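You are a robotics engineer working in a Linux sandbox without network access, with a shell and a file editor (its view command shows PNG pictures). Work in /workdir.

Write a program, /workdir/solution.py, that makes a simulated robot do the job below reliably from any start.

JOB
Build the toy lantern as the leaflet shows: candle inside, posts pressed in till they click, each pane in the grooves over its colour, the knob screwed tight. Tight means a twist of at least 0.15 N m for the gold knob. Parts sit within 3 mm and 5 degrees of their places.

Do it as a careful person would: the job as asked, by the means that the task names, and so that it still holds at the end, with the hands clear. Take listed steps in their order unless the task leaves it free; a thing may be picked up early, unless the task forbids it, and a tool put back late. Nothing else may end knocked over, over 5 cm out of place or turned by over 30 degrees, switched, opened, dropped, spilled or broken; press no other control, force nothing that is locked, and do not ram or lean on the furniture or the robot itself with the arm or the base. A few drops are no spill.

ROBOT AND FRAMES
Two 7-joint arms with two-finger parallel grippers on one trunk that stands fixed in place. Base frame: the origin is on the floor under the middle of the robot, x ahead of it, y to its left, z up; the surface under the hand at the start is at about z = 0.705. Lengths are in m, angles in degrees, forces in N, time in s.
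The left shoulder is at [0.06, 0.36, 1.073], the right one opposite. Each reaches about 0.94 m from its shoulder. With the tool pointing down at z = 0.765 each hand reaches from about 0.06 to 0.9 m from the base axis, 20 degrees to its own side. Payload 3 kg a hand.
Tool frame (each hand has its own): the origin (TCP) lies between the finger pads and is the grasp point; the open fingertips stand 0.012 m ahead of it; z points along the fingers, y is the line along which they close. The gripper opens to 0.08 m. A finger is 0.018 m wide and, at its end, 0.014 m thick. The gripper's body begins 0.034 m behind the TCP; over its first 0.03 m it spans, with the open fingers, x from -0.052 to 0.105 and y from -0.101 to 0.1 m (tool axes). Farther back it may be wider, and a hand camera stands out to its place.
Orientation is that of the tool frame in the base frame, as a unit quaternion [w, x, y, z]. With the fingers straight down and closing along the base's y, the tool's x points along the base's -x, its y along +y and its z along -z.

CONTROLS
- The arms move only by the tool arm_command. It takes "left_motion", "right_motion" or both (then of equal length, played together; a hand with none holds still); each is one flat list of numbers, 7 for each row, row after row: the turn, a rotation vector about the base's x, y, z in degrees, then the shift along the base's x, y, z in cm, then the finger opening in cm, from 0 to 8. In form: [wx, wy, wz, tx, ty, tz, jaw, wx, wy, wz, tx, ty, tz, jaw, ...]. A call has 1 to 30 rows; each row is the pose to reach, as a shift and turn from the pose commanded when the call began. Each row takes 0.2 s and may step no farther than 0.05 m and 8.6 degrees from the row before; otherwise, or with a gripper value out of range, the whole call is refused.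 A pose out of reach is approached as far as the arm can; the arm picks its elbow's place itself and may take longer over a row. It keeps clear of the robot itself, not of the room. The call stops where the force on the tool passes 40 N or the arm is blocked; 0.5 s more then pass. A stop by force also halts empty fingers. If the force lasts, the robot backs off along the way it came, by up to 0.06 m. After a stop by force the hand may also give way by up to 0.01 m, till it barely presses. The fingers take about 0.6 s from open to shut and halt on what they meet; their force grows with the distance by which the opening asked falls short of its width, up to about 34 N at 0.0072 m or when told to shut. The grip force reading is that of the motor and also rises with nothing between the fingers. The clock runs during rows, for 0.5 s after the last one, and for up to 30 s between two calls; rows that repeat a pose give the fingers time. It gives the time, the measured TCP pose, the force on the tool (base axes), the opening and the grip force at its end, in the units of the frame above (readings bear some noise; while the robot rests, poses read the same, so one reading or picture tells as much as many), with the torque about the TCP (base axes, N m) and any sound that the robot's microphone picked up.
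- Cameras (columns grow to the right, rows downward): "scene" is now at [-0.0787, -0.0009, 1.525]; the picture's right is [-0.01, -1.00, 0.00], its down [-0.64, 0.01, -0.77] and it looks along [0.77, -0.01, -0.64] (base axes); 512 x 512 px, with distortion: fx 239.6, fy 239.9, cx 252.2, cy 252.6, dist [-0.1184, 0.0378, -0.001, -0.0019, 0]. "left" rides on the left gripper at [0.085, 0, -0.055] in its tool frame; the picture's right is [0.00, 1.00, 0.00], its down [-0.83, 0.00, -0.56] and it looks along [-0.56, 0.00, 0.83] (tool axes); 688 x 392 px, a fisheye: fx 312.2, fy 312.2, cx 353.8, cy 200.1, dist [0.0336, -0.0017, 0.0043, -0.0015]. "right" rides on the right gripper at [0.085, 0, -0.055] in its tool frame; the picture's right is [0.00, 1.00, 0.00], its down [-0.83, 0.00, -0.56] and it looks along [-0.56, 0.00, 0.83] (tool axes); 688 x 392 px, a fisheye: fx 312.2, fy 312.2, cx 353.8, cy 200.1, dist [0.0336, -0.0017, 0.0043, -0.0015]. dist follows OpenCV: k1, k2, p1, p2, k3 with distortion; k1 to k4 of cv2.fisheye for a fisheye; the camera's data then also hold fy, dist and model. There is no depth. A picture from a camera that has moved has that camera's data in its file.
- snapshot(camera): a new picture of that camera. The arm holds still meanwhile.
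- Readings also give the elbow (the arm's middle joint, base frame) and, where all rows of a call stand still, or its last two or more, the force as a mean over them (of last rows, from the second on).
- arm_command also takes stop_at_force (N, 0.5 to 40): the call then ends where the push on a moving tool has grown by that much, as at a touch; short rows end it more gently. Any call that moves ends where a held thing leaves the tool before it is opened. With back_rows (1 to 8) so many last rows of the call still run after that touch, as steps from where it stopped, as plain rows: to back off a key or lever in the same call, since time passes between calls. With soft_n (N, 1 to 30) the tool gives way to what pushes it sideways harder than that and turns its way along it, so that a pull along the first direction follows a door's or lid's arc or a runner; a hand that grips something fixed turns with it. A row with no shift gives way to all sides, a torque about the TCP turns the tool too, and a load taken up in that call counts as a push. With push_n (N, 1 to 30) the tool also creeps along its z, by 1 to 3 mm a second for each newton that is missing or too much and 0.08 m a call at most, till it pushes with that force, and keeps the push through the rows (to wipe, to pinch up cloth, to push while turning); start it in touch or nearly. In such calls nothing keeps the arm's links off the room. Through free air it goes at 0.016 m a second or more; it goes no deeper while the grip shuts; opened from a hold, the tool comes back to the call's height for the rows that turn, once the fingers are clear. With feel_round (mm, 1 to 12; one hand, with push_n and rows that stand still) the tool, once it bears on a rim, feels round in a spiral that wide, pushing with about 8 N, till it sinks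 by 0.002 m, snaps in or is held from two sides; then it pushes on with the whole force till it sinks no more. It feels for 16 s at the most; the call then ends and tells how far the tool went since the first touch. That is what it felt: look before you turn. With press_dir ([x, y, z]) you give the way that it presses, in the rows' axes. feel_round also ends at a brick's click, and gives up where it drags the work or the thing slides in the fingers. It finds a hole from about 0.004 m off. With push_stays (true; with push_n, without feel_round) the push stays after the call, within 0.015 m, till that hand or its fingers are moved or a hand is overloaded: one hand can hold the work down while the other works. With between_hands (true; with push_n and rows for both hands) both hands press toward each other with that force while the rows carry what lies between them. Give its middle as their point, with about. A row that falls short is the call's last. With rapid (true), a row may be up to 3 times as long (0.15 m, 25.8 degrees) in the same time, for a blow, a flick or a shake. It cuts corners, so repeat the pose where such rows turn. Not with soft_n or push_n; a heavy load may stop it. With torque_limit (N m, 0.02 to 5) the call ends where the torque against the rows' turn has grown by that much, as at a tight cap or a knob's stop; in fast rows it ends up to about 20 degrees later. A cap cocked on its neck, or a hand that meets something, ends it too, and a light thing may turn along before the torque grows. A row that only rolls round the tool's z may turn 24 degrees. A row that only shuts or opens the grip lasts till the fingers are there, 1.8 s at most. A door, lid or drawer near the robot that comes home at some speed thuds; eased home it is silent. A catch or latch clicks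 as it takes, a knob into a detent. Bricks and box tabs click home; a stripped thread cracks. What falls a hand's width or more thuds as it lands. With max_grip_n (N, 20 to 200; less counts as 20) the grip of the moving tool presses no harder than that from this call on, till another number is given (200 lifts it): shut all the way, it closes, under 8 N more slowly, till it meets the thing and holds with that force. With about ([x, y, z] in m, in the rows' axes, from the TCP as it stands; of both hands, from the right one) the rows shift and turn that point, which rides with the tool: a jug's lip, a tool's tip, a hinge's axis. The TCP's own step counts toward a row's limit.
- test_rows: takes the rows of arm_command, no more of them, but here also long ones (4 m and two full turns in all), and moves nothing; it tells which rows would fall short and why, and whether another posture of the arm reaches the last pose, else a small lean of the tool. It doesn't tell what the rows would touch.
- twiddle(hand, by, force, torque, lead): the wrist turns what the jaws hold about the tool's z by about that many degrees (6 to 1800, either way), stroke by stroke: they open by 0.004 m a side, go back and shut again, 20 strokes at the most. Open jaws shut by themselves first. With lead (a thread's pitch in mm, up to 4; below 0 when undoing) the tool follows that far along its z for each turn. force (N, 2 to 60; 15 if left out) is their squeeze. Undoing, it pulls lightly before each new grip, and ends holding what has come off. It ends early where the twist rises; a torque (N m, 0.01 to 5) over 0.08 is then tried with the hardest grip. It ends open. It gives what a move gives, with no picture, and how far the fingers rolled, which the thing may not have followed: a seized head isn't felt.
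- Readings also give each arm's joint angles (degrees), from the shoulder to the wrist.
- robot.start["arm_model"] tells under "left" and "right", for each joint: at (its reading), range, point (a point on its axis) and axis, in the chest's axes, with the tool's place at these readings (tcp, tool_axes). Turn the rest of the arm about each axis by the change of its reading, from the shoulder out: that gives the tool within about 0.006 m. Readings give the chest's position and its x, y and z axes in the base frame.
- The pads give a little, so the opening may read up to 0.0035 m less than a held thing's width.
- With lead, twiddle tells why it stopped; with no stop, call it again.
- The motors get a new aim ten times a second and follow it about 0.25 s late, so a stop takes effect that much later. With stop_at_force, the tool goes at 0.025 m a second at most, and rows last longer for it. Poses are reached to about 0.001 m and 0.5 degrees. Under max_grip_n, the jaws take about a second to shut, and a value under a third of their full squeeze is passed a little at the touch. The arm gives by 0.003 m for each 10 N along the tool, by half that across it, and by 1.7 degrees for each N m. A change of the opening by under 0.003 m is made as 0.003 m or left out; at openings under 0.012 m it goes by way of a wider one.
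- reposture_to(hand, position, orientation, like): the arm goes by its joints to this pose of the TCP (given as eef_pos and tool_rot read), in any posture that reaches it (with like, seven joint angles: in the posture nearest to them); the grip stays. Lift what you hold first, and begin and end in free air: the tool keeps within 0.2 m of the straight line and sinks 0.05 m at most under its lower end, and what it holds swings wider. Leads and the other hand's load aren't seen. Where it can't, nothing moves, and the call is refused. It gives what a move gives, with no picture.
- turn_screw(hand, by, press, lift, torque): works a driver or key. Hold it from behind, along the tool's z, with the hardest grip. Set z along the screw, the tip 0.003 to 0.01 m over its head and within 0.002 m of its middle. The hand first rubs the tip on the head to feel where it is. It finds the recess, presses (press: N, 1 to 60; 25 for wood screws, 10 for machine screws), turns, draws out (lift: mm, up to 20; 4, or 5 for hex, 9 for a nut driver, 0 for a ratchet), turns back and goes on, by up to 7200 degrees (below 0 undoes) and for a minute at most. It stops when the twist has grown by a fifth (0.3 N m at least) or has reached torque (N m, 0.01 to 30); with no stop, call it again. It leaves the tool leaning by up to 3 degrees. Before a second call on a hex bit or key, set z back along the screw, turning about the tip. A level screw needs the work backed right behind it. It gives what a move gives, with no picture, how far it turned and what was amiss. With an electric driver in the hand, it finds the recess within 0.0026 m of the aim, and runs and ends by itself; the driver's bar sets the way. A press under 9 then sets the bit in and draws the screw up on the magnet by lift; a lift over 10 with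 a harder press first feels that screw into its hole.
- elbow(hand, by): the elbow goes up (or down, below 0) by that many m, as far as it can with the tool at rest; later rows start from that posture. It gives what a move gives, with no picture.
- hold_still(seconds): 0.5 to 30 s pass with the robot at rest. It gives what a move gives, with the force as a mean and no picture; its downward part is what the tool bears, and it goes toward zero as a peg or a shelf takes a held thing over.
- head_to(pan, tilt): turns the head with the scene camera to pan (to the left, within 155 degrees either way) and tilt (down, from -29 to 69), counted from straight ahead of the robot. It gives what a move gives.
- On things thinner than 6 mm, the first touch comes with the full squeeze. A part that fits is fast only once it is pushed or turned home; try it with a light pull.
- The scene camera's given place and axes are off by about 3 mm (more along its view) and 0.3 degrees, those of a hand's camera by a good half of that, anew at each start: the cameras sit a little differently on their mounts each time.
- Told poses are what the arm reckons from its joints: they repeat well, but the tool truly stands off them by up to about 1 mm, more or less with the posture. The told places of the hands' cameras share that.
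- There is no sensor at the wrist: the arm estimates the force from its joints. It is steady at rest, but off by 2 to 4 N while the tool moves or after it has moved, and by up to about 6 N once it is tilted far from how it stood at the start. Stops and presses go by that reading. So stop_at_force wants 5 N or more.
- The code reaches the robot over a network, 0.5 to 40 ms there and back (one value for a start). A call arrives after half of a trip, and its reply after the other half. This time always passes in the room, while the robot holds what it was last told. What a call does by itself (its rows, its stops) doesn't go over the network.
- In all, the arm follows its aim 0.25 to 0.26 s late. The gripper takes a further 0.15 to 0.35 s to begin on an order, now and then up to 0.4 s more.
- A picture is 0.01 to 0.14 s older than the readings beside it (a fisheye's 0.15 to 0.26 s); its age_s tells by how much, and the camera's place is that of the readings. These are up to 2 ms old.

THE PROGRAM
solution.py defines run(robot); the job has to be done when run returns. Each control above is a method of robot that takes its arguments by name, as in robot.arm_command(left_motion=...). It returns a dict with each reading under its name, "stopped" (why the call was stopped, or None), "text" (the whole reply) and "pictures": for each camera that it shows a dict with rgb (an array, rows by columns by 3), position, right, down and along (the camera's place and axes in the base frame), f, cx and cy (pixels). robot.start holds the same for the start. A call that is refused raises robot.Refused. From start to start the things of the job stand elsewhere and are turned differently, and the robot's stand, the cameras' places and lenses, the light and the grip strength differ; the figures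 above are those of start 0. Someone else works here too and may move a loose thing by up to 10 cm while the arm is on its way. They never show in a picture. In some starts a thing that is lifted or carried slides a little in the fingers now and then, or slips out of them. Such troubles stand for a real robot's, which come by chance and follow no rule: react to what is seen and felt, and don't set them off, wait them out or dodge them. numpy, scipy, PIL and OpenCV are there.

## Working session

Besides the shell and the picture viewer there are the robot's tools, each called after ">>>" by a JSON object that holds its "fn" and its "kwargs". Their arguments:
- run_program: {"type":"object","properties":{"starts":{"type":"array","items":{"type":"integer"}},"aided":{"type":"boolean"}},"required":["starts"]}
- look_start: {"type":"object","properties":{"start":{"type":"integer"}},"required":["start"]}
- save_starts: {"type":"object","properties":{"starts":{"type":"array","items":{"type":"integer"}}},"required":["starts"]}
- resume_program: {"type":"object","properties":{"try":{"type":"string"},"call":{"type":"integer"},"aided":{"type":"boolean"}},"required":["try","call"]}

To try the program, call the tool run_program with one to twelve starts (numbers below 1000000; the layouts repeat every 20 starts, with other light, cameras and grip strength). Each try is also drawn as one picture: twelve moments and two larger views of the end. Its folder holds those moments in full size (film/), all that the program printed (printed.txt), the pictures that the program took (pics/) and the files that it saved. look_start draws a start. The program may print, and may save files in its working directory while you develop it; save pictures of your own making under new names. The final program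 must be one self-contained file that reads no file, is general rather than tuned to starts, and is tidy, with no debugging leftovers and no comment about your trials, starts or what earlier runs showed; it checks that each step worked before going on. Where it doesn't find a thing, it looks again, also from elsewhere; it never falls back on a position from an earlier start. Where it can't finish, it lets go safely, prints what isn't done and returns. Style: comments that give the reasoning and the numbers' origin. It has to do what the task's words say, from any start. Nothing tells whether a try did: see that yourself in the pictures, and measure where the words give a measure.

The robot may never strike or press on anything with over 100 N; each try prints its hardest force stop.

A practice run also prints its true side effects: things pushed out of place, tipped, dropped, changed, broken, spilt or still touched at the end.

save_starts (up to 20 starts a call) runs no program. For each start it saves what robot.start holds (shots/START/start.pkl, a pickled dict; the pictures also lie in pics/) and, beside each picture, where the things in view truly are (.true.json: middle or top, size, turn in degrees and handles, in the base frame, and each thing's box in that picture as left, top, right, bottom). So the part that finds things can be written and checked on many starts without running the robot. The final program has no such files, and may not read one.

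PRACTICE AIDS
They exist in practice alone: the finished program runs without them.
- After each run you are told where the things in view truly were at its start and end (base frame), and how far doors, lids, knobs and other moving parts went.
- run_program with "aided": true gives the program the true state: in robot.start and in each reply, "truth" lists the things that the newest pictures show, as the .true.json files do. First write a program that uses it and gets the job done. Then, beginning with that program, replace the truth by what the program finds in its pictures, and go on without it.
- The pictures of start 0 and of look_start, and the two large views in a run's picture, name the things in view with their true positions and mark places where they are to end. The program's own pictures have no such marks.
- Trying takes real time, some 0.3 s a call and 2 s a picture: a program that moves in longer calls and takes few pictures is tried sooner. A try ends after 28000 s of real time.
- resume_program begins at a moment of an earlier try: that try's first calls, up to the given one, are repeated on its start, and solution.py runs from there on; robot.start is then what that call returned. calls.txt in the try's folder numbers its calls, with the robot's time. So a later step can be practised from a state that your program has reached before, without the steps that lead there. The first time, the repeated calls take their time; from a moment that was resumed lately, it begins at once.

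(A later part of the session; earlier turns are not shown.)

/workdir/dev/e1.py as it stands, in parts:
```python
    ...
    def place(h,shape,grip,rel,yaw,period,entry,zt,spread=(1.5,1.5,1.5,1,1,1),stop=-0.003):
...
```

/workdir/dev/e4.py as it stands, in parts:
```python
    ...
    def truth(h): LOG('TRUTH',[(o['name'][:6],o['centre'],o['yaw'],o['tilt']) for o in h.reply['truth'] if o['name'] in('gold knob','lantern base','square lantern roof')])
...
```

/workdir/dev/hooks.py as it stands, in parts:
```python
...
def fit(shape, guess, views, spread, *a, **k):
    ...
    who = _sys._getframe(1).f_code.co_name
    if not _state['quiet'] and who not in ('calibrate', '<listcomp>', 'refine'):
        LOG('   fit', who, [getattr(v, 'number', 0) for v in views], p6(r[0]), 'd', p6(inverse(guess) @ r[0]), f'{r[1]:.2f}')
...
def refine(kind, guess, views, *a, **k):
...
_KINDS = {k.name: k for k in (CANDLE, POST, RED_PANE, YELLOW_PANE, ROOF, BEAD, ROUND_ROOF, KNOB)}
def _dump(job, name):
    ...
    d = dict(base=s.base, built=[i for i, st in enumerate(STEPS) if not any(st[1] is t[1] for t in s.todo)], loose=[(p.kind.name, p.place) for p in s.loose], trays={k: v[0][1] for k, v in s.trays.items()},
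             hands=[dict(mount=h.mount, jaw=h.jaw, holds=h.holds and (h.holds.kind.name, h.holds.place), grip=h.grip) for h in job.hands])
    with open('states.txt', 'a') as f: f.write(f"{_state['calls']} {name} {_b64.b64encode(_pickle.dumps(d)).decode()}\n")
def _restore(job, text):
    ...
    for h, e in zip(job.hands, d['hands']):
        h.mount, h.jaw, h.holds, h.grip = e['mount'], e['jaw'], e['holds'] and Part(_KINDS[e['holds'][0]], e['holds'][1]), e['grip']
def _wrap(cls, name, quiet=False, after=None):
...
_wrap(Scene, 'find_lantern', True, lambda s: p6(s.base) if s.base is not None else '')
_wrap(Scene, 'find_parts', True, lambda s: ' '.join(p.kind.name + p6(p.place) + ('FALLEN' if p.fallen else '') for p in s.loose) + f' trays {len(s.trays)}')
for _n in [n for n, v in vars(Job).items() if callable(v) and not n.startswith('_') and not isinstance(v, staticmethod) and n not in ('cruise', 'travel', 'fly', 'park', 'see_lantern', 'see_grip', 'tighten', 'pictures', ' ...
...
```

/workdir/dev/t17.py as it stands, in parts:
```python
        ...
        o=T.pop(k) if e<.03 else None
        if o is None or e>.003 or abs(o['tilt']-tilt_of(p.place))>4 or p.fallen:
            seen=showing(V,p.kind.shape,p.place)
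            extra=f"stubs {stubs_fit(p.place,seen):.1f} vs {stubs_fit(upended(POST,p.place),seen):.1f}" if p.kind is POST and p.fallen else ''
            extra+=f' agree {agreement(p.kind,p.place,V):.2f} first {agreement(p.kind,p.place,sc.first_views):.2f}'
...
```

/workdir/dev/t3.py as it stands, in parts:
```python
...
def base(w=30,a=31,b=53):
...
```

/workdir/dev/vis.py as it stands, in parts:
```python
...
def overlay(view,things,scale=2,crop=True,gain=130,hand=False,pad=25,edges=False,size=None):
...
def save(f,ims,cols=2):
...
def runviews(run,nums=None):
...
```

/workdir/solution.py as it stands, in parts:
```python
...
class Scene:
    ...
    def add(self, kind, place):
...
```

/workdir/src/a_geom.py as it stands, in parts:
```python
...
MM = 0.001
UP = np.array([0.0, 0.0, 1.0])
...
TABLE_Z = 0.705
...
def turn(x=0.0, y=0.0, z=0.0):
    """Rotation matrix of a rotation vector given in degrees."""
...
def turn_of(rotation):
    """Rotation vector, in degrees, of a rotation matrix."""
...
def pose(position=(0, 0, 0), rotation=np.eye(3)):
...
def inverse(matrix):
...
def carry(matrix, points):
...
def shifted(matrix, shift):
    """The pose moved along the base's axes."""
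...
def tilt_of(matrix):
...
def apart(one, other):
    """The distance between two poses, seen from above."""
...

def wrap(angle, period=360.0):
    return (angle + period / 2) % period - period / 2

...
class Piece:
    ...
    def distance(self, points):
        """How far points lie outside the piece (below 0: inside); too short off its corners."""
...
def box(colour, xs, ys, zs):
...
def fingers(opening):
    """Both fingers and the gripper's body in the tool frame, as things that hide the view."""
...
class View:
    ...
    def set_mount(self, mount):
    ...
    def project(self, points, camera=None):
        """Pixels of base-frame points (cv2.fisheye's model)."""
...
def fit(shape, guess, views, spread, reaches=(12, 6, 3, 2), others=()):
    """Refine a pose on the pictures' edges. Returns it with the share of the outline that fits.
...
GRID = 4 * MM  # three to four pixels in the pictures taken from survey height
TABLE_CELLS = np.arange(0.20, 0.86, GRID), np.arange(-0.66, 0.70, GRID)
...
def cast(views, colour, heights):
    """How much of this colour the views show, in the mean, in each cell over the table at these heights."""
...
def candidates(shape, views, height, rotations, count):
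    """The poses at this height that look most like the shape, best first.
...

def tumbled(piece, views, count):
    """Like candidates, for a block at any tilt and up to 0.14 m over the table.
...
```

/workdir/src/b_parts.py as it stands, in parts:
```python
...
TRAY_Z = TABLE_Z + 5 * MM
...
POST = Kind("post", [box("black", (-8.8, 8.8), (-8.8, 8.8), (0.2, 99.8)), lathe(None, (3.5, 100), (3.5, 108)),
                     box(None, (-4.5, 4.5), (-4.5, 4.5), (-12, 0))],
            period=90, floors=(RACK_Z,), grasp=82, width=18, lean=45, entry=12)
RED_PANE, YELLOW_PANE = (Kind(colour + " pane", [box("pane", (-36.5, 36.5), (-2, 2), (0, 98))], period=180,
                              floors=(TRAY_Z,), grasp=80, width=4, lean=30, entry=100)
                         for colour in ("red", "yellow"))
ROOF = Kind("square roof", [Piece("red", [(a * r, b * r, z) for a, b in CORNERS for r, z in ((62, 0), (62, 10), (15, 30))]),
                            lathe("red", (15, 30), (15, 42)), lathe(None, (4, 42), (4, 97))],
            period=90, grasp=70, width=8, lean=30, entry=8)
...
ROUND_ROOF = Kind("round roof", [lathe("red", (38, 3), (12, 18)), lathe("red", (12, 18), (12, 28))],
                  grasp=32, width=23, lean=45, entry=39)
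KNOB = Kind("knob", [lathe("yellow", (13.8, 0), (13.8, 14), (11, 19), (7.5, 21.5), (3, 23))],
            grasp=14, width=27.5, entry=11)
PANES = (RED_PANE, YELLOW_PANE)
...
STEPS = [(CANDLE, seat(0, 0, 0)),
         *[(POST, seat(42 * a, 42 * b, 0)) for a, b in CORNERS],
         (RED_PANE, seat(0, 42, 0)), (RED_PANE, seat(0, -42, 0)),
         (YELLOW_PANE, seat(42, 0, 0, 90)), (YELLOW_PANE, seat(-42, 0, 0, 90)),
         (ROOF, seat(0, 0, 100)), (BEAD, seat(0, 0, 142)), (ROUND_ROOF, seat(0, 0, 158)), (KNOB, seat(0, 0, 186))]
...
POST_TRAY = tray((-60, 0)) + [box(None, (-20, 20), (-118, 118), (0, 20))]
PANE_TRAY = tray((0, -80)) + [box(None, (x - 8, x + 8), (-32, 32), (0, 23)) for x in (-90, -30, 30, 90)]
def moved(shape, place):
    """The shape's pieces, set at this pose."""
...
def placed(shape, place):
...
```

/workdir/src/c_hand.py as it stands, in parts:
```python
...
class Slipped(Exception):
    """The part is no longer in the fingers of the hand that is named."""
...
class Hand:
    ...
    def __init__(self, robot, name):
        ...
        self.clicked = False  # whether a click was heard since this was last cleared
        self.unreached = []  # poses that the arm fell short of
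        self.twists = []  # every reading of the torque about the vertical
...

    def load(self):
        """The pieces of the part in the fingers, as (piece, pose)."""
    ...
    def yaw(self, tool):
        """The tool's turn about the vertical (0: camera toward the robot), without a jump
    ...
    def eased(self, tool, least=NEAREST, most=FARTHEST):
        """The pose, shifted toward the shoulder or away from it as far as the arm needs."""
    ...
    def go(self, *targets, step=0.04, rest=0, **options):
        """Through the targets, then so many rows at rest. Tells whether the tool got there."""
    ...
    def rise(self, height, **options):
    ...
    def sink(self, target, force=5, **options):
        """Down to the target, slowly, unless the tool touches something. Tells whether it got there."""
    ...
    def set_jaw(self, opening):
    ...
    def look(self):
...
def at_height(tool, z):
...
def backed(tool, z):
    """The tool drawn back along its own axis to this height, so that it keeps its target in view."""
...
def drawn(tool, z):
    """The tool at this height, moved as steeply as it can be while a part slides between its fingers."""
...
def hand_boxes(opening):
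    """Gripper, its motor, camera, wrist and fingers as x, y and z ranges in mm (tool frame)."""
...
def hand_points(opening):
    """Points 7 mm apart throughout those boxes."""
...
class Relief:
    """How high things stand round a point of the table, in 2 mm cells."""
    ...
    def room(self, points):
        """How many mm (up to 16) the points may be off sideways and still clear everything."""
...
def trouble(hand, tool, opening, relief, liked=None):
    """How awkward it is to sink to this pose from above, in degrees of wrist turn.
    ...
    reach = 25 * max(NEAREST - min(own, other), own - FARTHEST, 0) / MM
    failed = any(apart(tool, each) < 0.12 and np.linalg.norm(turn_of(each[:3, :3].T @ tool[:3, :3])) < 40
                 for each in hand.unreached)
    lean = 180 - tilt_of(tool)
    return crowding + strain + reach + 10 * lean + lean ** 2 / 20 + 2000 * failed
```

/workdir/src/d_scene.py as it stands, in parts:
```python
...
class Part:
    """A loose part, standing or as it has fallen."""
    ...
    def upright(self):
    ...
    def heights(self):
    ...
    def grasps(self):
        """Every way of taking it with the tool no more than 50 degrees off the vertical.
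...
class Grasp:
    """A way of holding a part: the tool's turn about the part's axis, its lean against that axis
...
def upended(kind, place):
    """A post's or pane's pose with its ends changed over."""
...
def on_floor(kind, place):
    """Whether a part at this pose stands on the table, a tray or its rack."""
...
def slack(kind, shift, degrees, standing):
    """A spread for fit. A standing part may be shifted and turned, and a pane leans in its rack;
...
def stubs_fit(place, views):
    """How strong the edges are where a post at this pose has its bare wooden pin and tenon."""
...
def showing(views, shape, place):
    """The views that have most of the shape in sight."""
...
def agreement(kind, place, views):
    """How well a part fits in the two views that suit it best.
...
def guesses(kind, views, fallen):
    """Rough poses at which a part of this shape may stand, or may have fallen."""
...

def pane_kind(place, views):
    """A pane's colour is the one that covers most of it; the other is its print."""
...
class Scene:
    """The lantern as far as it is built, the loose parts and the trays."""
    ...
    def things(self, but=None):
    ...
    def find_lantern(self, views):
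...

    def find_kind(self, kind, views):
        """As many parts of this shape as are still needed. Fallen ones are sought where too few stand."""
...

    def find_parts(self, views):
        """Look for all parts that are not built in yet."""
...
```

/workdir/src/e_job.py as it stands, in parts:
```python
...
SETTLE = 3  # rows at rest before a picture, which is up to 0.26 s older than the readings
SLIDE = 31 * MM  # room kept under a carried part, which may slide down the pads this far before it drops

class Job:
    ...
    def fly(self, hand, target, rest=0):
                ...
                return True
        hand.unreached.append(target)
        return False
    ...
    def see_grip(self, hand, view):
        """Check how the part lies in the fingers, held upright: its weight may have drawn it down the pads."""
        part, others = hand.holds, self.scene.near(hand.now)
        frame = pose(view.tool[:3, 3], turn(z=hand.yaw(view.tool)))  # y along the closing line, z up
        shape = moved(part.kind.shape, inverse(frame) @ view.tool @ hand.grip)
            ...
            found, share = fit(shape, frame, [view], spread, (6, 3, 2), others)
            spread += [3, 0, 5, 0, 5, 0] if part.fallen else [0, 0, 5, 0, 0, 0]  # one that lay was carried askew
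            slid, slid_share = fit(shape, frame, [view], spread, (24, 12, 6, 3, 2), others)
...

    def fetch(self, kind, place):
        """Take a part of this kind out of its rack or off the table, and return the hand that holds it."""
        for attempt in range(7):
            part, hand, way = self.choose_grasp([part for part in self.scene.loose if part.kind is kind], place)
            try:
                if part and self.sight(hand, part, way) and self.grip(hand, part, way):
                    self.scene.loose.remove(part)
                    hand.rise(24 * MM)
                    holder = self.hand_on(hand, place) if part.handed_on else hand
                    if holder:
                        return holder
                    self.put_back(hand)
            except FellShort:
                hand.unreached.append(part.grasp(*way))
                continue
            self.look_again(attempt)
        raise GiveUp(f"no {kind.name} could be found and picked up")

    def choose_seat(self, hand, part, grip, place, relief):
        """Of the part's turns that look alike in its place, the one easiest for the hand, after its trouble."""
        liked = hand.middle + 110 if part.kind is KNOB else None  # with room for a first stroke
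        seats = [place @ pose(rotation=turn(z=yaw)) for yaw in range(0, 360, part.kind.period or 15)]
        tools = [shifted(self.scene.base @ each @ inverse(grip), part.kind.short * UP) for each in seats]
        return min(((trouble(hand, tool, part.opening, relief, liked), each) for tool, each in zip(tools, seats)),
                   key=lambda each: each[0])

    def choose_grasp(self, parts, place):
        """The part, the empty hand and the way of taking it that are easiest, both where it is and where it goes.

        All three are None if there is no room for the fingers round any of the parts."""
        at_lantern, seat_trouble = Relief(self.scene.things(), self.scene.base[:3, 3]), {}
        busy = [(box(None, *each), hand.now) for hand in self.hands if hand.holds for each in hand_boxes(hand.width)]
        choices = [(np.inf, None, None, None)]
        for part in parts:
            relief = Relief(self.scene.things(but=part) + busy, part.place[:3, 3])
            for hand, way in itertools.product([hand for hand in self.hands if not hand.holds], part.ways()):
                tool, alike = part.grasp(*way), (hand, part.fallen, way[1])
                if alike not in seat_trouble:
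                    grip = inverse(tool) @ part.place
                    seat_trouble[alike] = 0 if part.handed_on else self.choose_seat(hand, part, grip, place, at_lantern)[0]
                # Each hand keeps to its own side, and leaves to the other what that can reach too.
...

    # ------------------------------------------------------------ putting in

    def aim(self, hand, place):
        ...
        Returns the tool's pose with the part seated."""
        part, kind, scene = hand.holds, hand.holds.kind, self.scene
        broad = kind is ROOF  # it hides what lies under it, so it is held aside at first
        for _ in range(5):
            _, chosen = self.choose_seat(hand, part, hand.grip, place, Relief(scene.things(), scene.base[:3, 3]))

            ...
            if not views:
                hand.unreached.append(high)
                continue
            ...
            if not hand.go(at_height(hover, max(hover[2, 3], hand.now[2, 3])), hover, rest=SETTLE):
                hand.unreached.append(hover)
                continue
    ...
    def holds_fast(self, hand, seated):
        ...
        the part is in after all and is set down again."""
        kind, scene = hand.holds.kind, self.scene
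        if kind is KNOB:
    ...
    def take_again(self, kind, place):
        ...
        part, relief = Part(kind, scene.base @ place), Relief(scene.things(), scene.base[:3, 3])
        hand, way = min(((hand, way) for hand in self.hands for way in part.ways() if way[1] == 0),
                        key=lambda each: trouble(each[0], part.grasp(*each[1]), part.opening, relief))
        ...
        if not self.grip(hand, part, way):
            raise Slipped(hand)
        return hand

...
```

```bash
cd /workdir && python3 - <<'E'
f='/workdir/src/e_job.py'; s=open(f).read()
old=s[s.index("    def fetch(self"):s.index("    # ------------------------------------------------------------ putting in")]
new='''    def fetch(self, kind, place):
        """Take a part of this kind out of its rack or off the table, and return the hand that holds it."""
        for attempt in range(9):
            hand, grasp = self.choose_grasp([part for part in self.scene.loose if part.kind is kind], place)
            try:
                planned = grasp and grasp.tool()
                if grasp and self.sight(hand, grasp):
                    if not alike(planned, grasp.tool(), 12 * MM, 10):  # there may be no room for that grasp now
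                        continue
                    if self.grip(hand, grasp):
                        self.scene.loose.remove(grasp.part)
                        hand.rise(24 * MM)
                        holder = self.hand_on(hand, place) if grasp.handed_on else hand
                        if holder:
                            return holder
                        self.put_back(hand)
            except FellShort:
                hand.avoid(planned)
                continue
            self.look_again(attempt)
        raise GiveUp(f"no {kind.name} could be found and picked up")

    def choose_seat(self, hand, grasp, grip, place, relief):
        """Of the part's turns that look alike in its place, the one easiest for the hand, after its trouble."""
        kind = grasp.kind
        liked = hand.middle + 110 if kind is KNOB else None  # with room for a first stroke
        seats = [place @ pose(rotation=turn(z=yaw)) for yaw in range(0, 360, kind.period or 15)]
        tools = [shifted(self.scene.base @ each @ inverse(grip), kind.short * UP) for each in seats]
        return min(((trouble(hand, tool, grasp.opening, relief, liked), each) for tool, each in zip(tools, seats)),
                   key=lambda each: each[0])

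    def choose_grasp(self, parts, place):
        """The empty hand and its grasp on one of the parts that are easiest, both where that is and where it goes.

        Both are None if there is no room for the fingers round any of the parts."""
        at_lantern, seat_trouble = Relief(self.scene.things(), self.scene.base[:3, 3]), {}
        busy = [(box(None, *each), hand.now) for hand in self.hands if hand.holds for each in hand_boxes(hand.width)]
        choices = [(np.inf, None, None)]
        for part in parts:
            relief = Relief(self.scene.things(but=part) + busy, part.place[:3, 3])
            for hand, grasp in itertools.product([hand for hand in self.hands if not hand.holds], part.grasps()):
                tool, key = grasp.tool(), (hand, part.upright(), grasp.lean)
                if key not in seat_trouble:
                    seat_trouble[key] = HAND_OVER if grasp.handed_on else \\
                        self.choose_seat(hand, grasp, inverse(tool) @ part.place, place, at_lantern)[0]
                # Each hand keeps to its own side, and leaves to the other what that can reach too.
                inward = -hand.side * tool[1, 3]
                choices.append((trouble(hand, tool, grasp.opening, relief) + seat_trouble[key]
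                                + 200 * (inward > 0.03) + 100 * inward, hand, grasp))
        return min(choices, key=lambda each: each[0])[1:]

    def sight(self, hand, grasp):
        """Look at the part from aside, then from just over it till two looks agree. False if it is gone."""
        part, kind, tool = grasp.part, grasp.kind, grasp.tool()
        hand.jaw = grasp.opening
        if not (kind is POST and part.upright()):  # a standing post shows its turn best face on
            tool = pose(tool[:3, 3], turn(z=np.copysign(35, hand.middle - hand.yaw(tool))) @ tool[:3, :3])
        self.travel(hand, hand.eased(backed(tool, self.cruise(hand, tool) + 15 * MM)))
        views = []
        for _ in range(4):
            before, others = part.place, self.scene.near(part.place, but=part)
            views = [*views[-1:], hand.look()]
            found, _ = refine(kind, before, views, others)
            if fit(kind.shape, found, views[-1:], slack(kind, 0.7, 1, on_floor(kind, found)), (3, 2), others)[1] < 0.5:
                return False
            part.place = found
            if len(views) > 1 and alike(before, found, 5.5 * MM, 6):
                return True
            over = drawn(grasp.tool(), part.heights().max() + 27 * MM)  # fingertips clear of it
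            if not (hand.go(at_height(over, max(hand.now[2, 3], over[2, 3]))) and hand.sink(over, 12, rest=SETTLE)):
                raise FellShort
        return False

    def grip(self, hand, grasp):
        """Sink onto the part under the hand and shut the fingers. False if they miss it."""
        tool, start = grasp.tool(), hand.now[2, 3]
        hand.go(drawn(tool, start - 5 * MM), rest=1)
        hand.sink(drawn(tool, tool[2, 3] - 5 * MM * grasp.by_edges), 8, rest=1)  # for a flat pane, down to the table
        if hand.now[2, 3] < tool[2, 3] + 3 * MM:
            hand.set_jaw(0)
        if hand.jaw > 0 or abs(hand.width - grasp.width) > 3 * MM:
            hand.set_jaw(grasp.opening)
            hand.go(drawn(hand.now, start), step=0.01)
            hand.avoid(tool, 0.01)
            return False
        # The pads centre the part between them and turn its flats their way.
        held = inverse(hand.now) @ grasp.part.place
        nominal = inverse(tool) @ grasp.part.place
        swing = turn_of(held[:3, :3] @ nominal[:3, :3].T)[1]
        slide = (held @ inverse(nominal))[:3, 3] * [1, 0, 1]
        hand.holds, hand.grip = grasp, pose(slide, turn(y=swing)) @ nominal
        return True

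    def hand_on(self, giver, place):
        """Hold a toppled part upright before the robot, and take it from above with the other hand.

        Returns that hand, or None if it didn't get the part."""
        kind, toppled = giver.holds.kind, giver.holds.part
        if giver.grip[0, 2] > 0:  # a pane's end that is nearer the camera becomes its foot
            giver.grip, toppled.place = upended(kind, giver.grip), upended(kind, toppled.place)
        level = pose([0.55, 0, 0], giver.grip[:3, :3].T)  # both arms reach there with room at their joints
        level = pose(level[:3, 3], turn(z=-110 * giver.side - giver.yaw(level)) @ level[:3, :3])
        with contextlib.suppress(FellShort):
            self.travel(giver, at_height(level, self.cruise(giver, level)))
            part = Part(kind, giver.now @ giver.grip)
            taker, grasp = self.choose_grasp([part], place)
            if not grasp:
                return None
            taker.jaw = grasp.opening
            over = at_height(grasp.tool(), part.heights().max() + 32 * MM)
            aside = pose(over[:3, 3] + 30 * MM * UP, turn(z=-30 * taker.side * (kind in PANES)) @ over[:3, :3])
            self.park(taker, height=aside[2, 3])
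            views = self.pictures(taker, [aside, over])
            # The giver's pads hold it square, but it may have swung or slid between them.
            closing = np.abs(giver.grip[1, :3])
            part.place, share = fit(kind.shape, part.place, views, (*(3 - 2 * closing), *(0.3 + 2.7 * closing)),
                                    others=placed(fingers(giver.width), giver.now))
            if len(views) == 2 and share > 0.4 and self.grip(taker, grasp):
                opening, giver.holds = giver.holds.opening, None
                giver.set_jaw(opening)
                giver.go(giver.now @ pose(-0.08 * UP), step=0.02)
                spot = (toppled.place @ kind.middle)[:2, 3]  # free now, should it have to be put back
                part.place = pose([*spot, TABLE_Z - kind.points[:, 2].min()], part.place[:3, :3])
                return taker
            taker.rise(0.06)
        return None

    def put_back(self, hand):
        """Set the part down where it was taken, so that it stands straight again."""
        part = hand.holds.part
        tool = part.place @ inverse(hand.grip)
        self.travel(hand, shifted(tool, (SLIDE + 20 * MM) * UP))
        hand.sink(shifted(tool, -2 * MM * UP), 8)
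        self.let_go(hand)
        self.scene.loose.append(part)

    def let_go(self, hand):
        """Open in two steps, so as not to flick the part, and draw the fingers off it."""
        grasp, hand.holds = hand.holds, None
        hand.set_jaw(min(hand.width + 5 * MM, 0.08))
        hand.set_jaw(grasp.opening)
        hand.rise(max(grasp.kind.top - grasp.kind.grasp, 0) + 22 * MM, rest=SETTLE)

'''
s=s.replace(old,new)
s=s.replace('''        part, others = hand.holds, self.scene.near(hand.now)
''','''        part, others = hand.holds.part, self.scene.near(hand.now)
''')
s=s.replace("spread += [3, 0, 5, 0, 5, 0] if part.fallen else [0, 0, 5, 0, 0, 0]  # one that lay was carried askew","spread += [0, 0, 5, 0, 0, 0] if part.upright() else [3, 0, 5, 0, 5, 0]  # one that lay was carried askew")
s=s.replace("part, kind, scene = hand.holds, hand.holds.kind, self.scene","kind, scene = hand.holds.kind, self.scene")
s=s.replace("self.choose_seat(hand, part, hand.grip, place, Relief","self.choose_seat(hand, hand.holds, hand.grip, place, Relief")
s=s.replace("hand.unreached.append(high)","hand.avoid(high)").replace("hand.unreached.append(hover)","hand.avoid(hover)").replace("hand.unreached.append(target)","hand.avoid(target)")
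old=s[s.index("        hand, way = min(((hand, way)"):s.index("            raise Slipped(hand)\n        return hand")]
new='''        hand, grasp = min(((hand, grasp) for hand in self.hands for grasp in part.grasps() if grasp.lean == 0),
                          key=lambda each: trouble(each[0], each[1].tool(), each[1].opening, relief))
        hand.jaw = grasp.opening
        self.travel(hand, at_height(grasp.tool(), part.heights().max() + 32 * MM))
        self.see_lantern(hand.look(), scene.lantern + moved(kind.shape, place), 3)
        part.place = scene.base @ place
        if not self.grip(hand, grasp):
'''
s=s.replace(old,new)
s=s.replace("SLIDE = 31","HAND_OVER = 400  # the trouble of passing a part from hand to hand: as much as a lean of 35 degrees\nSLIDE = 31")
open(f,'w').write(s)

f='/workdir/src/c_hand.py'; s=open(f).read()
s=s.replace("self.unreached = []  # poses that the arm fell short of","self.avoided = []  # poses that didn't work out, each with the distance to keep from it")
s=s.replace('''    def load(self):''','''    def avoid(self, tool, distance=0.12):
        """Note a pose that was out of reach or blocked, so that others are preferred to it."""
        self.avoided.append((tool, distance))

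    def load(self):''')
s=s.replace('''    failed = any(apart(tool, each) < 0.12 and np.linalg.norm(turn_of(each[:3, :3].T @ tool[:3, :3])) < 40
                 for each in hand.unreached)
''','''    failed = any(alike(tool, at_height(each, tool[2, 3]), distance, 40) for each, distance in hand.avoided)
''')
open(f,'w').write(s)

f='/workdir/src/a_geom.py'; s=open(f).read()
s=s.replace('''def wrap(angle''','''def alike(one, other, distance, degrees):
    change = inverse(one) @ other
    return np.linalg.norm(change[:3, 3]) < distance and np.linalg.norm(turn_of(change[:3, :3])) < degrees


def wrap(angle''')
open(f,'w').write(s)

f='/workdir/dev/hooks.py'; s=open(f).read()
s=s.replace("(h.holds.kind.name, h.holds.place)","(h.holds.kind.name, h.holds.part.place)")
s=s.replace("e['holds'] and Part(_KINDS[e['holds'][0]], e['holds'][1])","e['holds'] and Grasp(Part(_KINDS[e['holds'][0]], e['holds'][1]), 0, 0, _KINDS[e['holds'][0]].grasp)")
s=s.replace("('FALLEN' if p.fallen else '')","('' if p.upright() else 'FALLEN')")
s=s.replace("who not in ('calibrate', '<listcomp>', 'refine')","who not in ('calibrate', '<listcomp>', 'refine', 'best_of')")
open(f,'w').write(s)
E
sed -i 's/or p.fallen:/or not p.upright():/; s/p.kind is POST and p.fallen/p.kind is POST and tilt_of(p.place)>60/' dev/t17.py; grep -n "unreached\|fallen\b" src/*.py | grep -v '"""' ; time python3 dev/t17.py 025_
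```

```text
src/d_scene.py:126:def guesses(kind, views, fallen):
src/d_scene.py:128:    if not fallen:
src/d_scene.py:139:def find(kind, views, fallen):
src/d_scene.py:142:    for guess in guesses(kind, views, fallen):
src/d_scene.py:242:        results = find(kind, views, fallen=False)
src/d_scene.py:245:            results += [(place, share) for place, share in find(kind, views, fallen=True)
== 025_start200 True 44.8 s
   candle [527.  99. 724.] tilt 91 err [-0.  1.  1.] true tilt 91  agree 0.98 first 0.00
   post [583. 392. 726.] tilt 97 err [-0.  0.  1.] true tilt 97 stubs 44.6 vs 14.9 agree 0.99 first 0.00
   red pane [ 779. -155.  722.] tilt 89 err [-0.  1.  1.] true tilt 90  agree 0.83 first 0.00
== 025_start202 True 47.4 s
   candle [ 541. -209.  723.] tilt 91 err [0. 1. 1.] true tilt 91  agree 0.82 first 0.00
   post [561. 291. 719.] tilt 90 err [ 1.  1. -0.] true tilt 90 stubs 37.8 vs 19.1 agree 0.85 first 0.00
   red pane [ 487. -151.  722.] tilt 91 err [ 1. -0.  1.] true tilt 90  agree 0.92 first 0.00
   yellow pane [ 584. -189.  718.] tilt 90 err [0. 1. 0.] true tilt 90  agree 0.92 first 0.00
== 025_start204 True 41.3 s
   post [568.  -1. 714.] tilt 89 err [ 1.  1. -0.] true tilt 90 stubs 41.5 vs 21.2 agree 0.88 first 0.00
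   red pane [ 788. -122.  718.] tilt 83 err [-1.  0.  2.] true tilt 82  agree 0.98 first 0.00
== 025_start205 True 41.4 s
   post [571. 333. 725.] tilt 74 err [-1. -1. -0.] true tilt 77 stubs 21.1 vs 12.9 agree 0.96 first 0.00
   MISSED yellow picture pane [0.495, -0.202, 0.726] 87
   MISSED square lantern roof [0.421, -0.34, 0.737] 127
== 025_start208 True 37.0 s
   square roof [ 569. -109.  779.] tilt 9 err [0. 1. 1.] true tilt 9  agree 0.79 first 0.00
   MISSED red picture pane [0.604, -0.184, 0.734] 117
   MISSED yellow picture pane [0.449, -0.289, 0.73] 90
   MISSED lantern post [0.618, -0.15, 0.714] 90
== 025_start210 True 30.0 s
   candle [541. 273. 727.] tilt 93 err [-1.  0. -1.] true tilt 91  agree 0.94 first 0.00
   post [574. 360. 724.] tilt 97 err [-0.  0. -1.] true tilt 97 stubs 23.6 vs 13.6 agree 1.00 first 0.00
   bead [645.  73. 736.] tilt 4 err [-1. -1. -1.] true tilt 0  agree 1.00 first 0.00
real	4m5.661s
user	4m38.778s
sys	0m1.392s
```

```bash
cd /workdir && cat > dev/t19.py <<'E'
# offline: t19.py RUN N : redo the N-th find_parts of a run (0 = first) with the present code; list against truth
exec(open('/workdir/dev/vis.py').read())
import time,base64,re
TN={'candle':'toy candle','post':'lantern post','red pane':'red picture pane','yellow pane':'yellow picture pane','square roof':'square lantern roof','bead':'green lantern bead','round roof':'round lantern roof','knob':'gold knob'}
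KINDS={k.name:k for k,_ in STEPS}
def load(run,N):
    d=glob.glob(f'/workdir/runs/{run}*')[0]; L=open(d+'/log.txt').read().split('\n')
    idx=[i for i,l in enumerate(L) if l.startswith('> find_parts')][N]
    start=max(i for i,l in enumerate(L[:idx]) if l.startswith('> survey'))
    calls=[int(m) for l in L[start:idx] for m in re.findall(r'^    c(\d+) ',l)]
    # view number = order of pictures; a picture's call number follows a move
    allc=[int(m) for l in L for m in re.findall(r'^    c(\d+) ',l)]
    pics=[c for c in range(1,max(allc)+2) if c not in set(allc)]
    ns=[i+1 for i,c in enumerate(pics) if calls[0]<c<=calls[-1]+1]
    V=list(runviews(d,ns).values())
    sc=Scene(); sc.first_views=list(runviews(d,range(1,9)).values()); M={json.loads(l)[1]:json.loads(l)[3] for l in open(d+'/views.txt')}
    [v.set_mount(np.array(M['right' if i<4 else 'left'])) for i,v in enumerate(sc.first_views)]
    st=[l.split() for l in open(d+'/states.txt') if int(l.split()[0])<=calls[0]][-1]; D=pickle.loads(base64.b64decode(st[2]))
    sc.base=D['base']
    for i in D['built']: sc.add(*STEPS[i])
    sc.loose=[Part(KINDS[n],p) for n,p in D['loose']]
    sc.trays={k:placed((PANE_TRAY,POST_TRAY)[k],v) for k,v in D['trays'].items()}
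    T={}
    for l in open(d+'/truth.txt'):
        c,t=json.loads(l)
        if calls[min(2,len(calls)-1)]<=c<=calls[-1]+2:
            for n,ce,y,tl in t:
                if n in TN.values() and ce and ce[2]>.6: T[(n,tuple(round(x,2) for x in ce))]=(n,np.array(ce),tl)
    return d,V,sc,T
class FakeRobot:
    start={**{f'{h}_{k}':v for h in('left','right') for k,v in dict(tool_rot=[0,0,1,0],eef_pos=[.5,0,1],ft_force=[0,0,0],torque=[0,0,0],grip_width=.08).items()},'text':''}
if __name__=='__main__':
  ims=[]
  for run,N in zip(sys.argv[1::2],sys.argv[2::2]):
    d,V,sc,T=load(run,int(N)); t0=time.time(); sc.find_lantern(V); sc.find_parts(V); print('==',d[-12:],N,len(V),'views',round(time.time()-t0),'s')
    job=Job(FakeRobot); job.scene=sc
    for p in sc.loose:
        pts=p.kind.points; c=carry(p.place,(pts.min(0)+pts.max(0))/2)
        c_=[(np.linalg.norm(o[1]-c),k) for k,o in T.items() if o[0]==TN[p.kind.name]]
        e,k=min(c_) if c_ else (9,None); o=T.pop(k) if e<.03 else None
        if o is None or e>.004 or abs(o[2]-tilt_of(p.place))>4 or not p.upright():
            h,g=job.choose_grasp([p],[s for k,s in sc.todo if k is p.kind][0])
            print('  ',p.kind.name,np.round(c*1000),'tilt',round(tilt_of(p.place)),'FALSE' if o is None else f"err {np.round((c-o[1])*1000)} true tilt {o[2]}",f'agree {agreement(p.kind,p.place,V):.2f}',
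                  g and f'{h.name} lean {g.lean} edges {g.by_edges} tooltilt {180-tilt_of(g.tool()):.0f} room {Relief(sc.things(but=p),c).room(carry(g.tool(),hand_points(g.opening)))}')
            v=min(V,key=lambda v:np.linalg.norm(v.project(c)-[344,150])); ims.append(overlay(v,[(p.kind.shape,p.place)],size=300,gain=150))
    for o in T.values():
        if all(np.linalg.norm(o[1][:2]-(sc.base@s)[:2,3])>.01 for k,s in sc.built):
            print('   MISSED',o[0],o[1],o[2]); v=min(V,key=lambda v:np.linalg.norm(v.project(o[1])-[344,150])); ims.append(overlay(v,[([box(None,(-1,1),(-1,1),(-1,1))],pose(o[1]))],size=300,pad=70,gain=150))
  if ims: save('/tmp/a.png',ims,5)
E
for r in 027_start222 027_start228 027_start220; do grep -c "> find_parts" runs/$r/log.txt; done; python3 dev/story.py 027_start222 027_start228 027_start220 | cut -c1-400
```

```text
14
7
10
== 027_start222
  post: sight left | DROP 7 of 4 | inspect | see_home False | found[523.1 68.9 720.4 -10.3 -0.3 -28.0]FALLEN | sight left | FEEL | inspect -0.3
  yellow pane: sight right | DROP 3 of 4 | found - | sight right | sight False | found - | sight right | sight False | found - | sight right | sight False | found - | sight right | inspect | see_home False | found - | found - | find_lantern False [572.4 -68.2 729.3 0.0 0.0 92.3] | found - | find_lantern False [572.4 -68.2 729.3 0.0 0.0 92.3] | found - | found - | find_lantern False [572.3 -68.1 72
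== 027_start228
  post: sight left | DROP 5 of 4 | found[564.6 205.3 718.2 -1.2 -0.1 -88.8]FALLEN | sight left | inspect 0.0
  post: sight left | hand_on left | DROP 2 of 2 | inspect | see_home False | found[523.7 150.5 717.9 -9.5 -0.7 -6.1]FALLEN | sight left | hand_on left | inspect -0.2
  red pane: sight right | DROP 5 of 4 | found - | sight right | inspect -0.4
  red pane: found - | found[805.3 43.1 708.1 2.7 23.9 -88.5]FALLEN | sight left | sight False | found - | sight left | REACH | sight right | REACH | sight left | REACH | sight right | REACH
== 027_start220
  candle: sight right | sight False | found[516.5 103.1 705.4 0.0 0.0 0.0] | sight left | DROP 5 of 4 | inspect | see_home False | found[550.6 86.3 723.7 -0.0 -1.3 -92.3]FALLEN | found[550.7 86.2 724.0 -0.0 -1.3 -92.6]FALLEN | found[550.5 85.9 724.2 -0.0 -0.2 -91.9]FALLEN | found[550.6 86.3 724.2 -0.0 -1.3 -92.4]FALLEN | found[549.7 86.4 723.0 0.0 3.3 -91.7]FALLEN | found[550.5 86.3 724.2 -0.0 -0.
```

```bash
cd /workdir && time python3 dev/t19.py 028_start312 1 028_start312 2 027_start222 2 027_start228 3 027_start228 4 027_start220 2
```

```text
== 028_start312 1 8 views 21 s
   post [695. 131. 775.] tilt 11 err [1. 2. 0.] true tilt 11 agree 0.79 left lean -5 edges False tooltilt 6 room 2
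   post [697. 169. 773.] tilt 34 err [0. 1. 1.] true tilt 35 agree 0.79 None
== 028_start312 2 8 views 23 s
   post [697. 168. 773.] tilt 34 err [-0.  0.  1.] true tilt 35 agree 0.80 left lean -40 edges False tooltilt 6 room 0
   post [694. 130. 776.] tilt 11 err [0. 1. 1.] true tilt 11 agree 0.76 left lean -5 edges False tooltilt 6 room 2
== 027_start222 2 8 views 24 s
   yellow pane [ 576. -374.  759.] tilt 0 err [-1. 10. 13.] true tilt 90 agree 0.74 right lean 0 edges False tooltilt 0 room 16
== 027_start228 3 8 views 27 s
   MISSED red picture pane [ 0.613 -0.132  0.747] 32
== 027_start228 4 8 views 28 s
   MISSED red picture pane [ 0.624 -0.137  0.737] 51
== 027_start220 2 8 views 27 s
   candle [527.  87. 723.] tilt 92 err [-0. -1.  0.] true tilt 91 agree 0.95 left lean 60 edges False tooltilt 35 room 16
real	2m33.950s
user	2m52.156s
sys	0m0.785s
```

View /tmp/a.png

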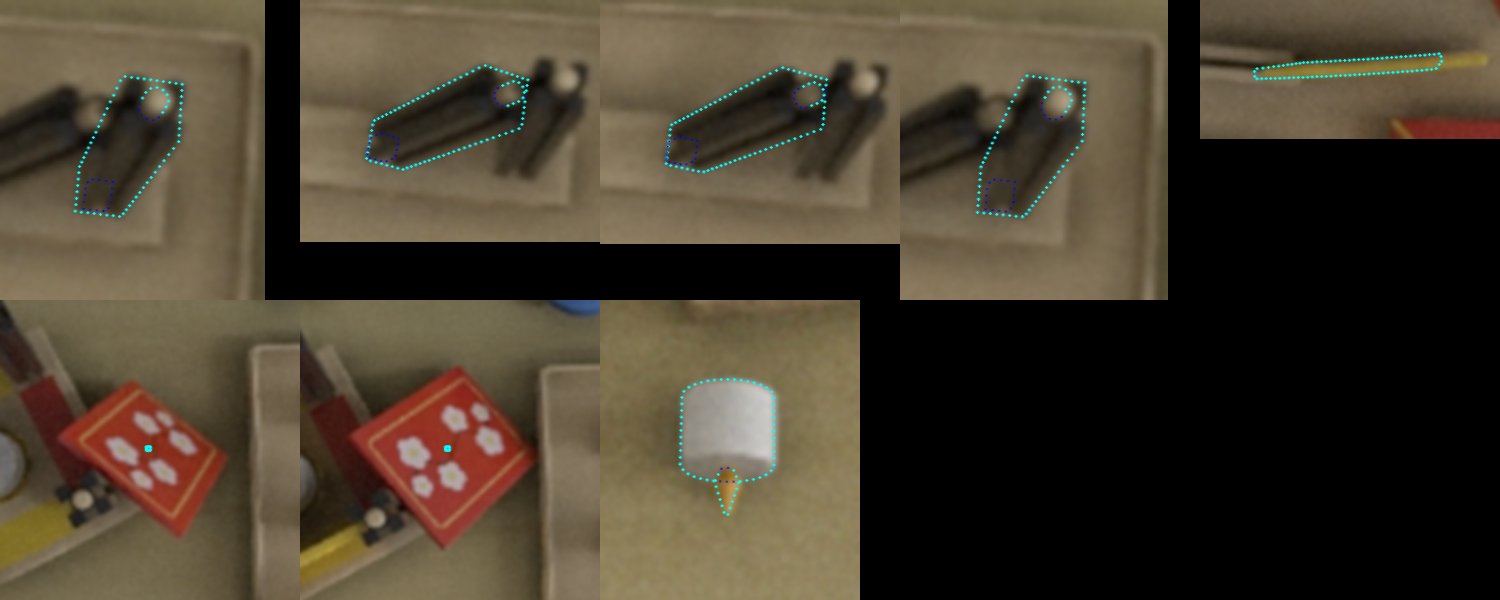

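```bash
cd /workdir && cat > dev/t20.py <<'E'
__name__='x'
exec(open('/workdir/dev/t19.py').read())
for run,N,c in (('027_start228',3,[.613,-.132,.747]),('027_start228',4,[.624,-.137,.737]),('027_start222',2,[.577,-.384,.746])):
    d,V,sc,T=load(run,N); K=RED_PANE
    t0=time.time(); G_=guesses(K,V,True); print(run,len(G_),round(time.time()-t0,1))
    for i,g in enumerate(G_):
        m=carry(g,[0,0,.049])
        if np.linalg.norm(m-c)<.04:
            seen=showing(V,K.shape,g); p,s=refine(K,g,seen)
            print(' ',i,np.round(m*1000),round(tilt_of(g)),len(seen),'->',np.round(carry(p,[0,0,.049])*1000),round(tilt_of(p)),round(s,2),round(agreement(K,p,seen),2),round(agreement(K,p,sc.first_views),2))
E
python3 dev/t20.py
```

```text
027_start228 25 8.9
027_start228 25 8.5
027_start222 25 7.9
```

```bash
cd /workdir && cat > dev/t20.py <<'E'
__name__='x'
exec(open('/workdir/dev/t19.py').read())
ims=[]
for run,N,c in (('027_start228',3,[.613,-.132,.747]),('027_start222',2,[.577,-.384,.746])):
    d,V,sc,T=load(run,N); K=RED_PANE
    G_=guesses(K,V,True)
    print([tuple(np.round(carry(g,[0,0,.049])*1000).astype(int).tolist()) for g in G_])
    vol=cast(V,'pane',[.715,.747,.78,.83])
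    for k in range(4): ims.append(np.dstack([cv2.resize((vol[::-1,::-1,k]**2*255).astype(np.uint8),None,fx=2,fy=2)]*3))
save('/tmp/a.png',ims,2)
E
python3 dev/t20.py
```

```text
[(512, -420, 705), (464, -420, 705), (784, 172, 785), (776, -612, 705), (448, -276, 793), (488, -420, 705), (760, -580, 713), (512, -396, 705), (464, -396, 705), (512, -444, 705), (792, -572, 737), (784, 196, 785), (752, -604, 705), (784, -580, 713), (424, -396, 737), (768, 180, 809), (752, -604, 729), (536, -396, 737), (744, -516, 761), (448, -252, 793), (456, -268, 753), (784, -556, 753), (488, -396, 705), (632, -388, 713), (496, -372, 713)]
[(512, -460, 705), (464, -460, 705), (712, -596, 817), (696, -580, 825), (512, -484, 705), (488, -460, 705), (720, -556, 769), (824, 124, 809), (464, -436, 705), (536, -436, 737), (424, -436, 745), (752, -628, 713), (512, -436, 705), (496, -412, 713), (792, -620, 737), (768, -612, 713), (832, 148, 793), (744, -556, 761), (840, 116, 793), (488, -484, 705), (744, -628, 745), (456, -428, 785), (424, -420, 761), (768, -620, 737), (696, -612, 809)]
```

View /tmp/a.png

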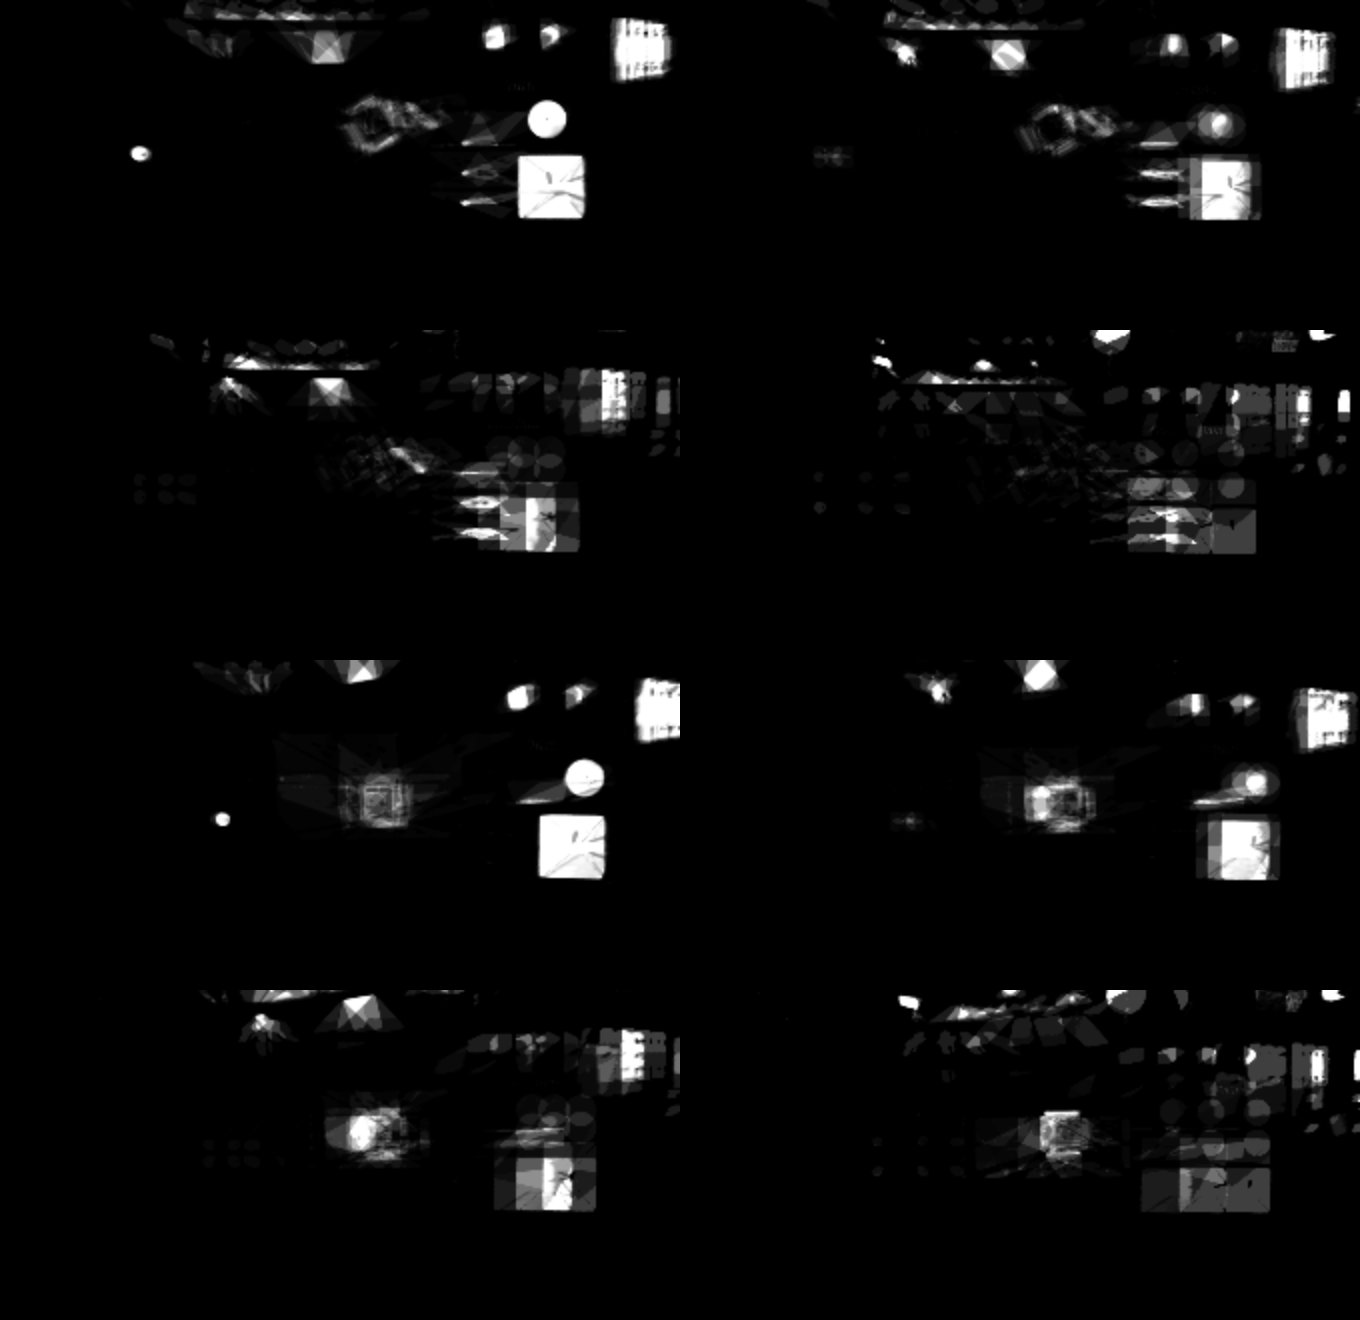

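```bash
cd /workdir && python3 - <<'E'
f='/workdir/src/a_geom.py'; s=open(f).read()
old=s[s.index("def tumbled("):]
new='''def tumbled(piece, views, earlier, known, count):
    """Like candidates, for a block at any tilt and up to 0.14 m over the table.

    Only colour counts that the earlier views didn't show and that isn't one of the known pieces.
    Of 2000 random turns one lies within about 8 degrees of the block's."""
    margin = 20  # cells, enough for half a pane's diagonal and its band
    now, before = (cast(each, piece.colour, TABLE_Z + GRID * np.arange(35)) ** 2 for each in (views, earlier))
    volume = np.pad(np.maximum(now - before, 0), margin)
    seeds = 2 * np.argwhere(cv2.blur(volume, (5, 5))[::2, ::2, ::2] > 0.15)
    centres = np.array([TABLE_CELLS[0][0], TABLE_CELLS[1][0], TABLE_Z]) + (seeds - margin) * GRID
    middle, half = piece.points.mean(axis=0), np.ptp(piece.points, axis=0) / 2
    random = np.random.default_rng(0)
    points = random.uniform(-1, 1, (4000, 3)) * (half + 12 * MM)
    points = points[(np.abs(points) > half - 10 * MM).sum(axis=1) > 1]  # near the edges: a print covers the middle
    gap = piece.distance(points + middle)
    points = np.concatenate([points[gap < 0][:50], points[gap > 6 * MM][:70]])
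    weights = np.repeat([1 / 50, -1 / 70], [50, 70]).astype(np.float32)
    strides = np.array(volume.strides) // volume.itemsize
    rotations = Rotation.from_quat(random.normal(size=(2000, 4))).as_matrix()
    scores = np.array([volume.take((seeds @ strides)[:, None] + (points @ each.T / GRID).round().astype(int) @ strides)
                       @ weights for each in rotations])
    best, which, places = scores.max(axis=0), scores.argmax(axis=0), []
    for other, place in known:
        best[other.distance(carry(inverse(place), centres)) < 3 * MM] = 0
    while len(places) < count and best.max(initial=0) > 0.08:
        seed = best.argmax()
        places.append(pose(centres[seed], rotations[which[seed]]) @ pose(-middle))
        best[np.linalg.norm(centres - centres[seed], axis=1) < 15 * MM] = 0
    return places
'''
s=s.replace(old,new); open(f,'w').write(s)

f='/workdir/src/d_scene.py'; s=open(f).read()
old=s[s.index("def guesses("):s.index("def pane_kind")]
new='''def confirm(kind, guesses, views):
    """The poses that these rough ones lead to, each with how well the part fits there."""
    results = []
    for guess in guesses:
        seen = showing(views, kind.shape, guess)
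        if seen:
            place, _ = refine(kind, guess, seen)
            if kind is POST and tilt_of(place) > 60:
                place = max(place, upended(kind, place), key=lambda each: stubs_fit(each, seen))
            # A fit that was free to lift and tilt the shape has to be the better for it.
            results.append((place, agreement(kind, place, seen) - 0.08 * (not on_floor(kind, place))))
    return results


'''
s=s.replace(old,new)
old=s[s.index("    def find_kind("):s.index("    def find_parts(")]
new='''    def fallen_guesses(self, kind, views, standing):
        """Rough poses at which a part of this shape may have come to rest after a fall."""
        if kind in (ROOF, ROUND_ROOF):  # too broad to topple
            return []
        if not kind.period:
            rotations = [turn(z=yaw) @ turn(x=90) for yaw in range(0, 360, 10)]
            return candidates(kind.shape, views, TRAY_Z + kind.points[:, 1].max(), rotations, 20)
        places = tumbled(kind.shape[0], views, self.first_views, placed(self.lantern, self.base), 25)
        places = [min(place, upended(kind, place), key=tilt_of) for place in places]
        if kind is POST:  # most likely it rests on one of its sides
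            return [place @ pose(rotation=turn(z=-np.degrees(np.arctan2(*place[2, :2])))) for place in places]
        # A pane on its long edge in the rack differs too little from the one that stood there.
        return places + [place @ pose([-49 * MM, 0, 36.5 * MM], turn(y=90)) for place in standing]

    def find_kind(self, kind, views):
        """As many parts of this shape as are still needed. Fallen ones are sought where too few are seen to stand."""
        same = PANES if kind in PANES else (kind,)
        count = sum(each in same for each, _ in self.todo)
        built = [self.base @ place for each, place in self.built if each in same]

        def best(results, least):
            places = []
            for place, share in sorted(results, key=lambda each: -each[1]):
                if share > least and all(apart(place @ kind.middle, other @ kind.middle) > 0.025 for other in places + built):
                    places.append(place)
            return places[:count]

        rotations = [turn(z=yaw) for yaw in range(0, max(kind.period, 1), 10)]
        results = confirm(kind, candidates(kind.shape, views, np.mean(kind.floors), rotations, 20), views)
        if self.first_views and len(best(results, 0.85)) < count:
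            fallen = confirm(kind, self.fallen_guesses(kind, views, best(results, 0.4)), views)
            # All parts stand at first, so what lay there then is a toy or a shadow.
            results += [(place, share) for place, share in fallen
                        if share > 0.6 and agreement(kind, place, self.first_views) < share - 0.1]
        least = 0.62 if kind.period else 0.72  # a small round outline is easily matched by chance
        return [Part(pane_kind(place, views) if kind in PANES else kind, place) for place in best(results, least)]

'''
s=s.replace(old,new); open(f,'w').write(s)
E
time python3 dev/t19.py 028_start312 1 027_start222 2 027_start222 7 027_start228 3 027_start228 4
```

```text
== 028_start312 1 8 views 27 s
   post [695. 131. 775.] tilt 11 err [1. 2. 0.] true tilt 11 agree 0.79 left lean -5 edges False tooltilt 6 room 2
   post [697. 169. 772.] tilt 34 err [0. 1. 0.] true tilt 35 agree 0.79 None
== 027_start222 2 8 views 22 s
   yellow pane [ 576. -383.  747.] tilt 90 err [-1.  1.  1.] true tilt 90 agree 0.93 right lean -90 edges False tooltilt 1 room 10
== 027_start222 7 8 views 21 sTraceback (most recent call last):
  File "/workdir/dev/t19.py", line 42, in <module>
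    h,g=job.choose_grasp([p],[s for k,s in sc.todo if k is p.kind][0])
                             ~~~~~~~~~~~~~~~~~~~~~~~~~~~~~~~~~~~~~^^^
IndexError: list index out of range

real	1m11.171s
user	1m11.149s
sys	0m0.404s
```

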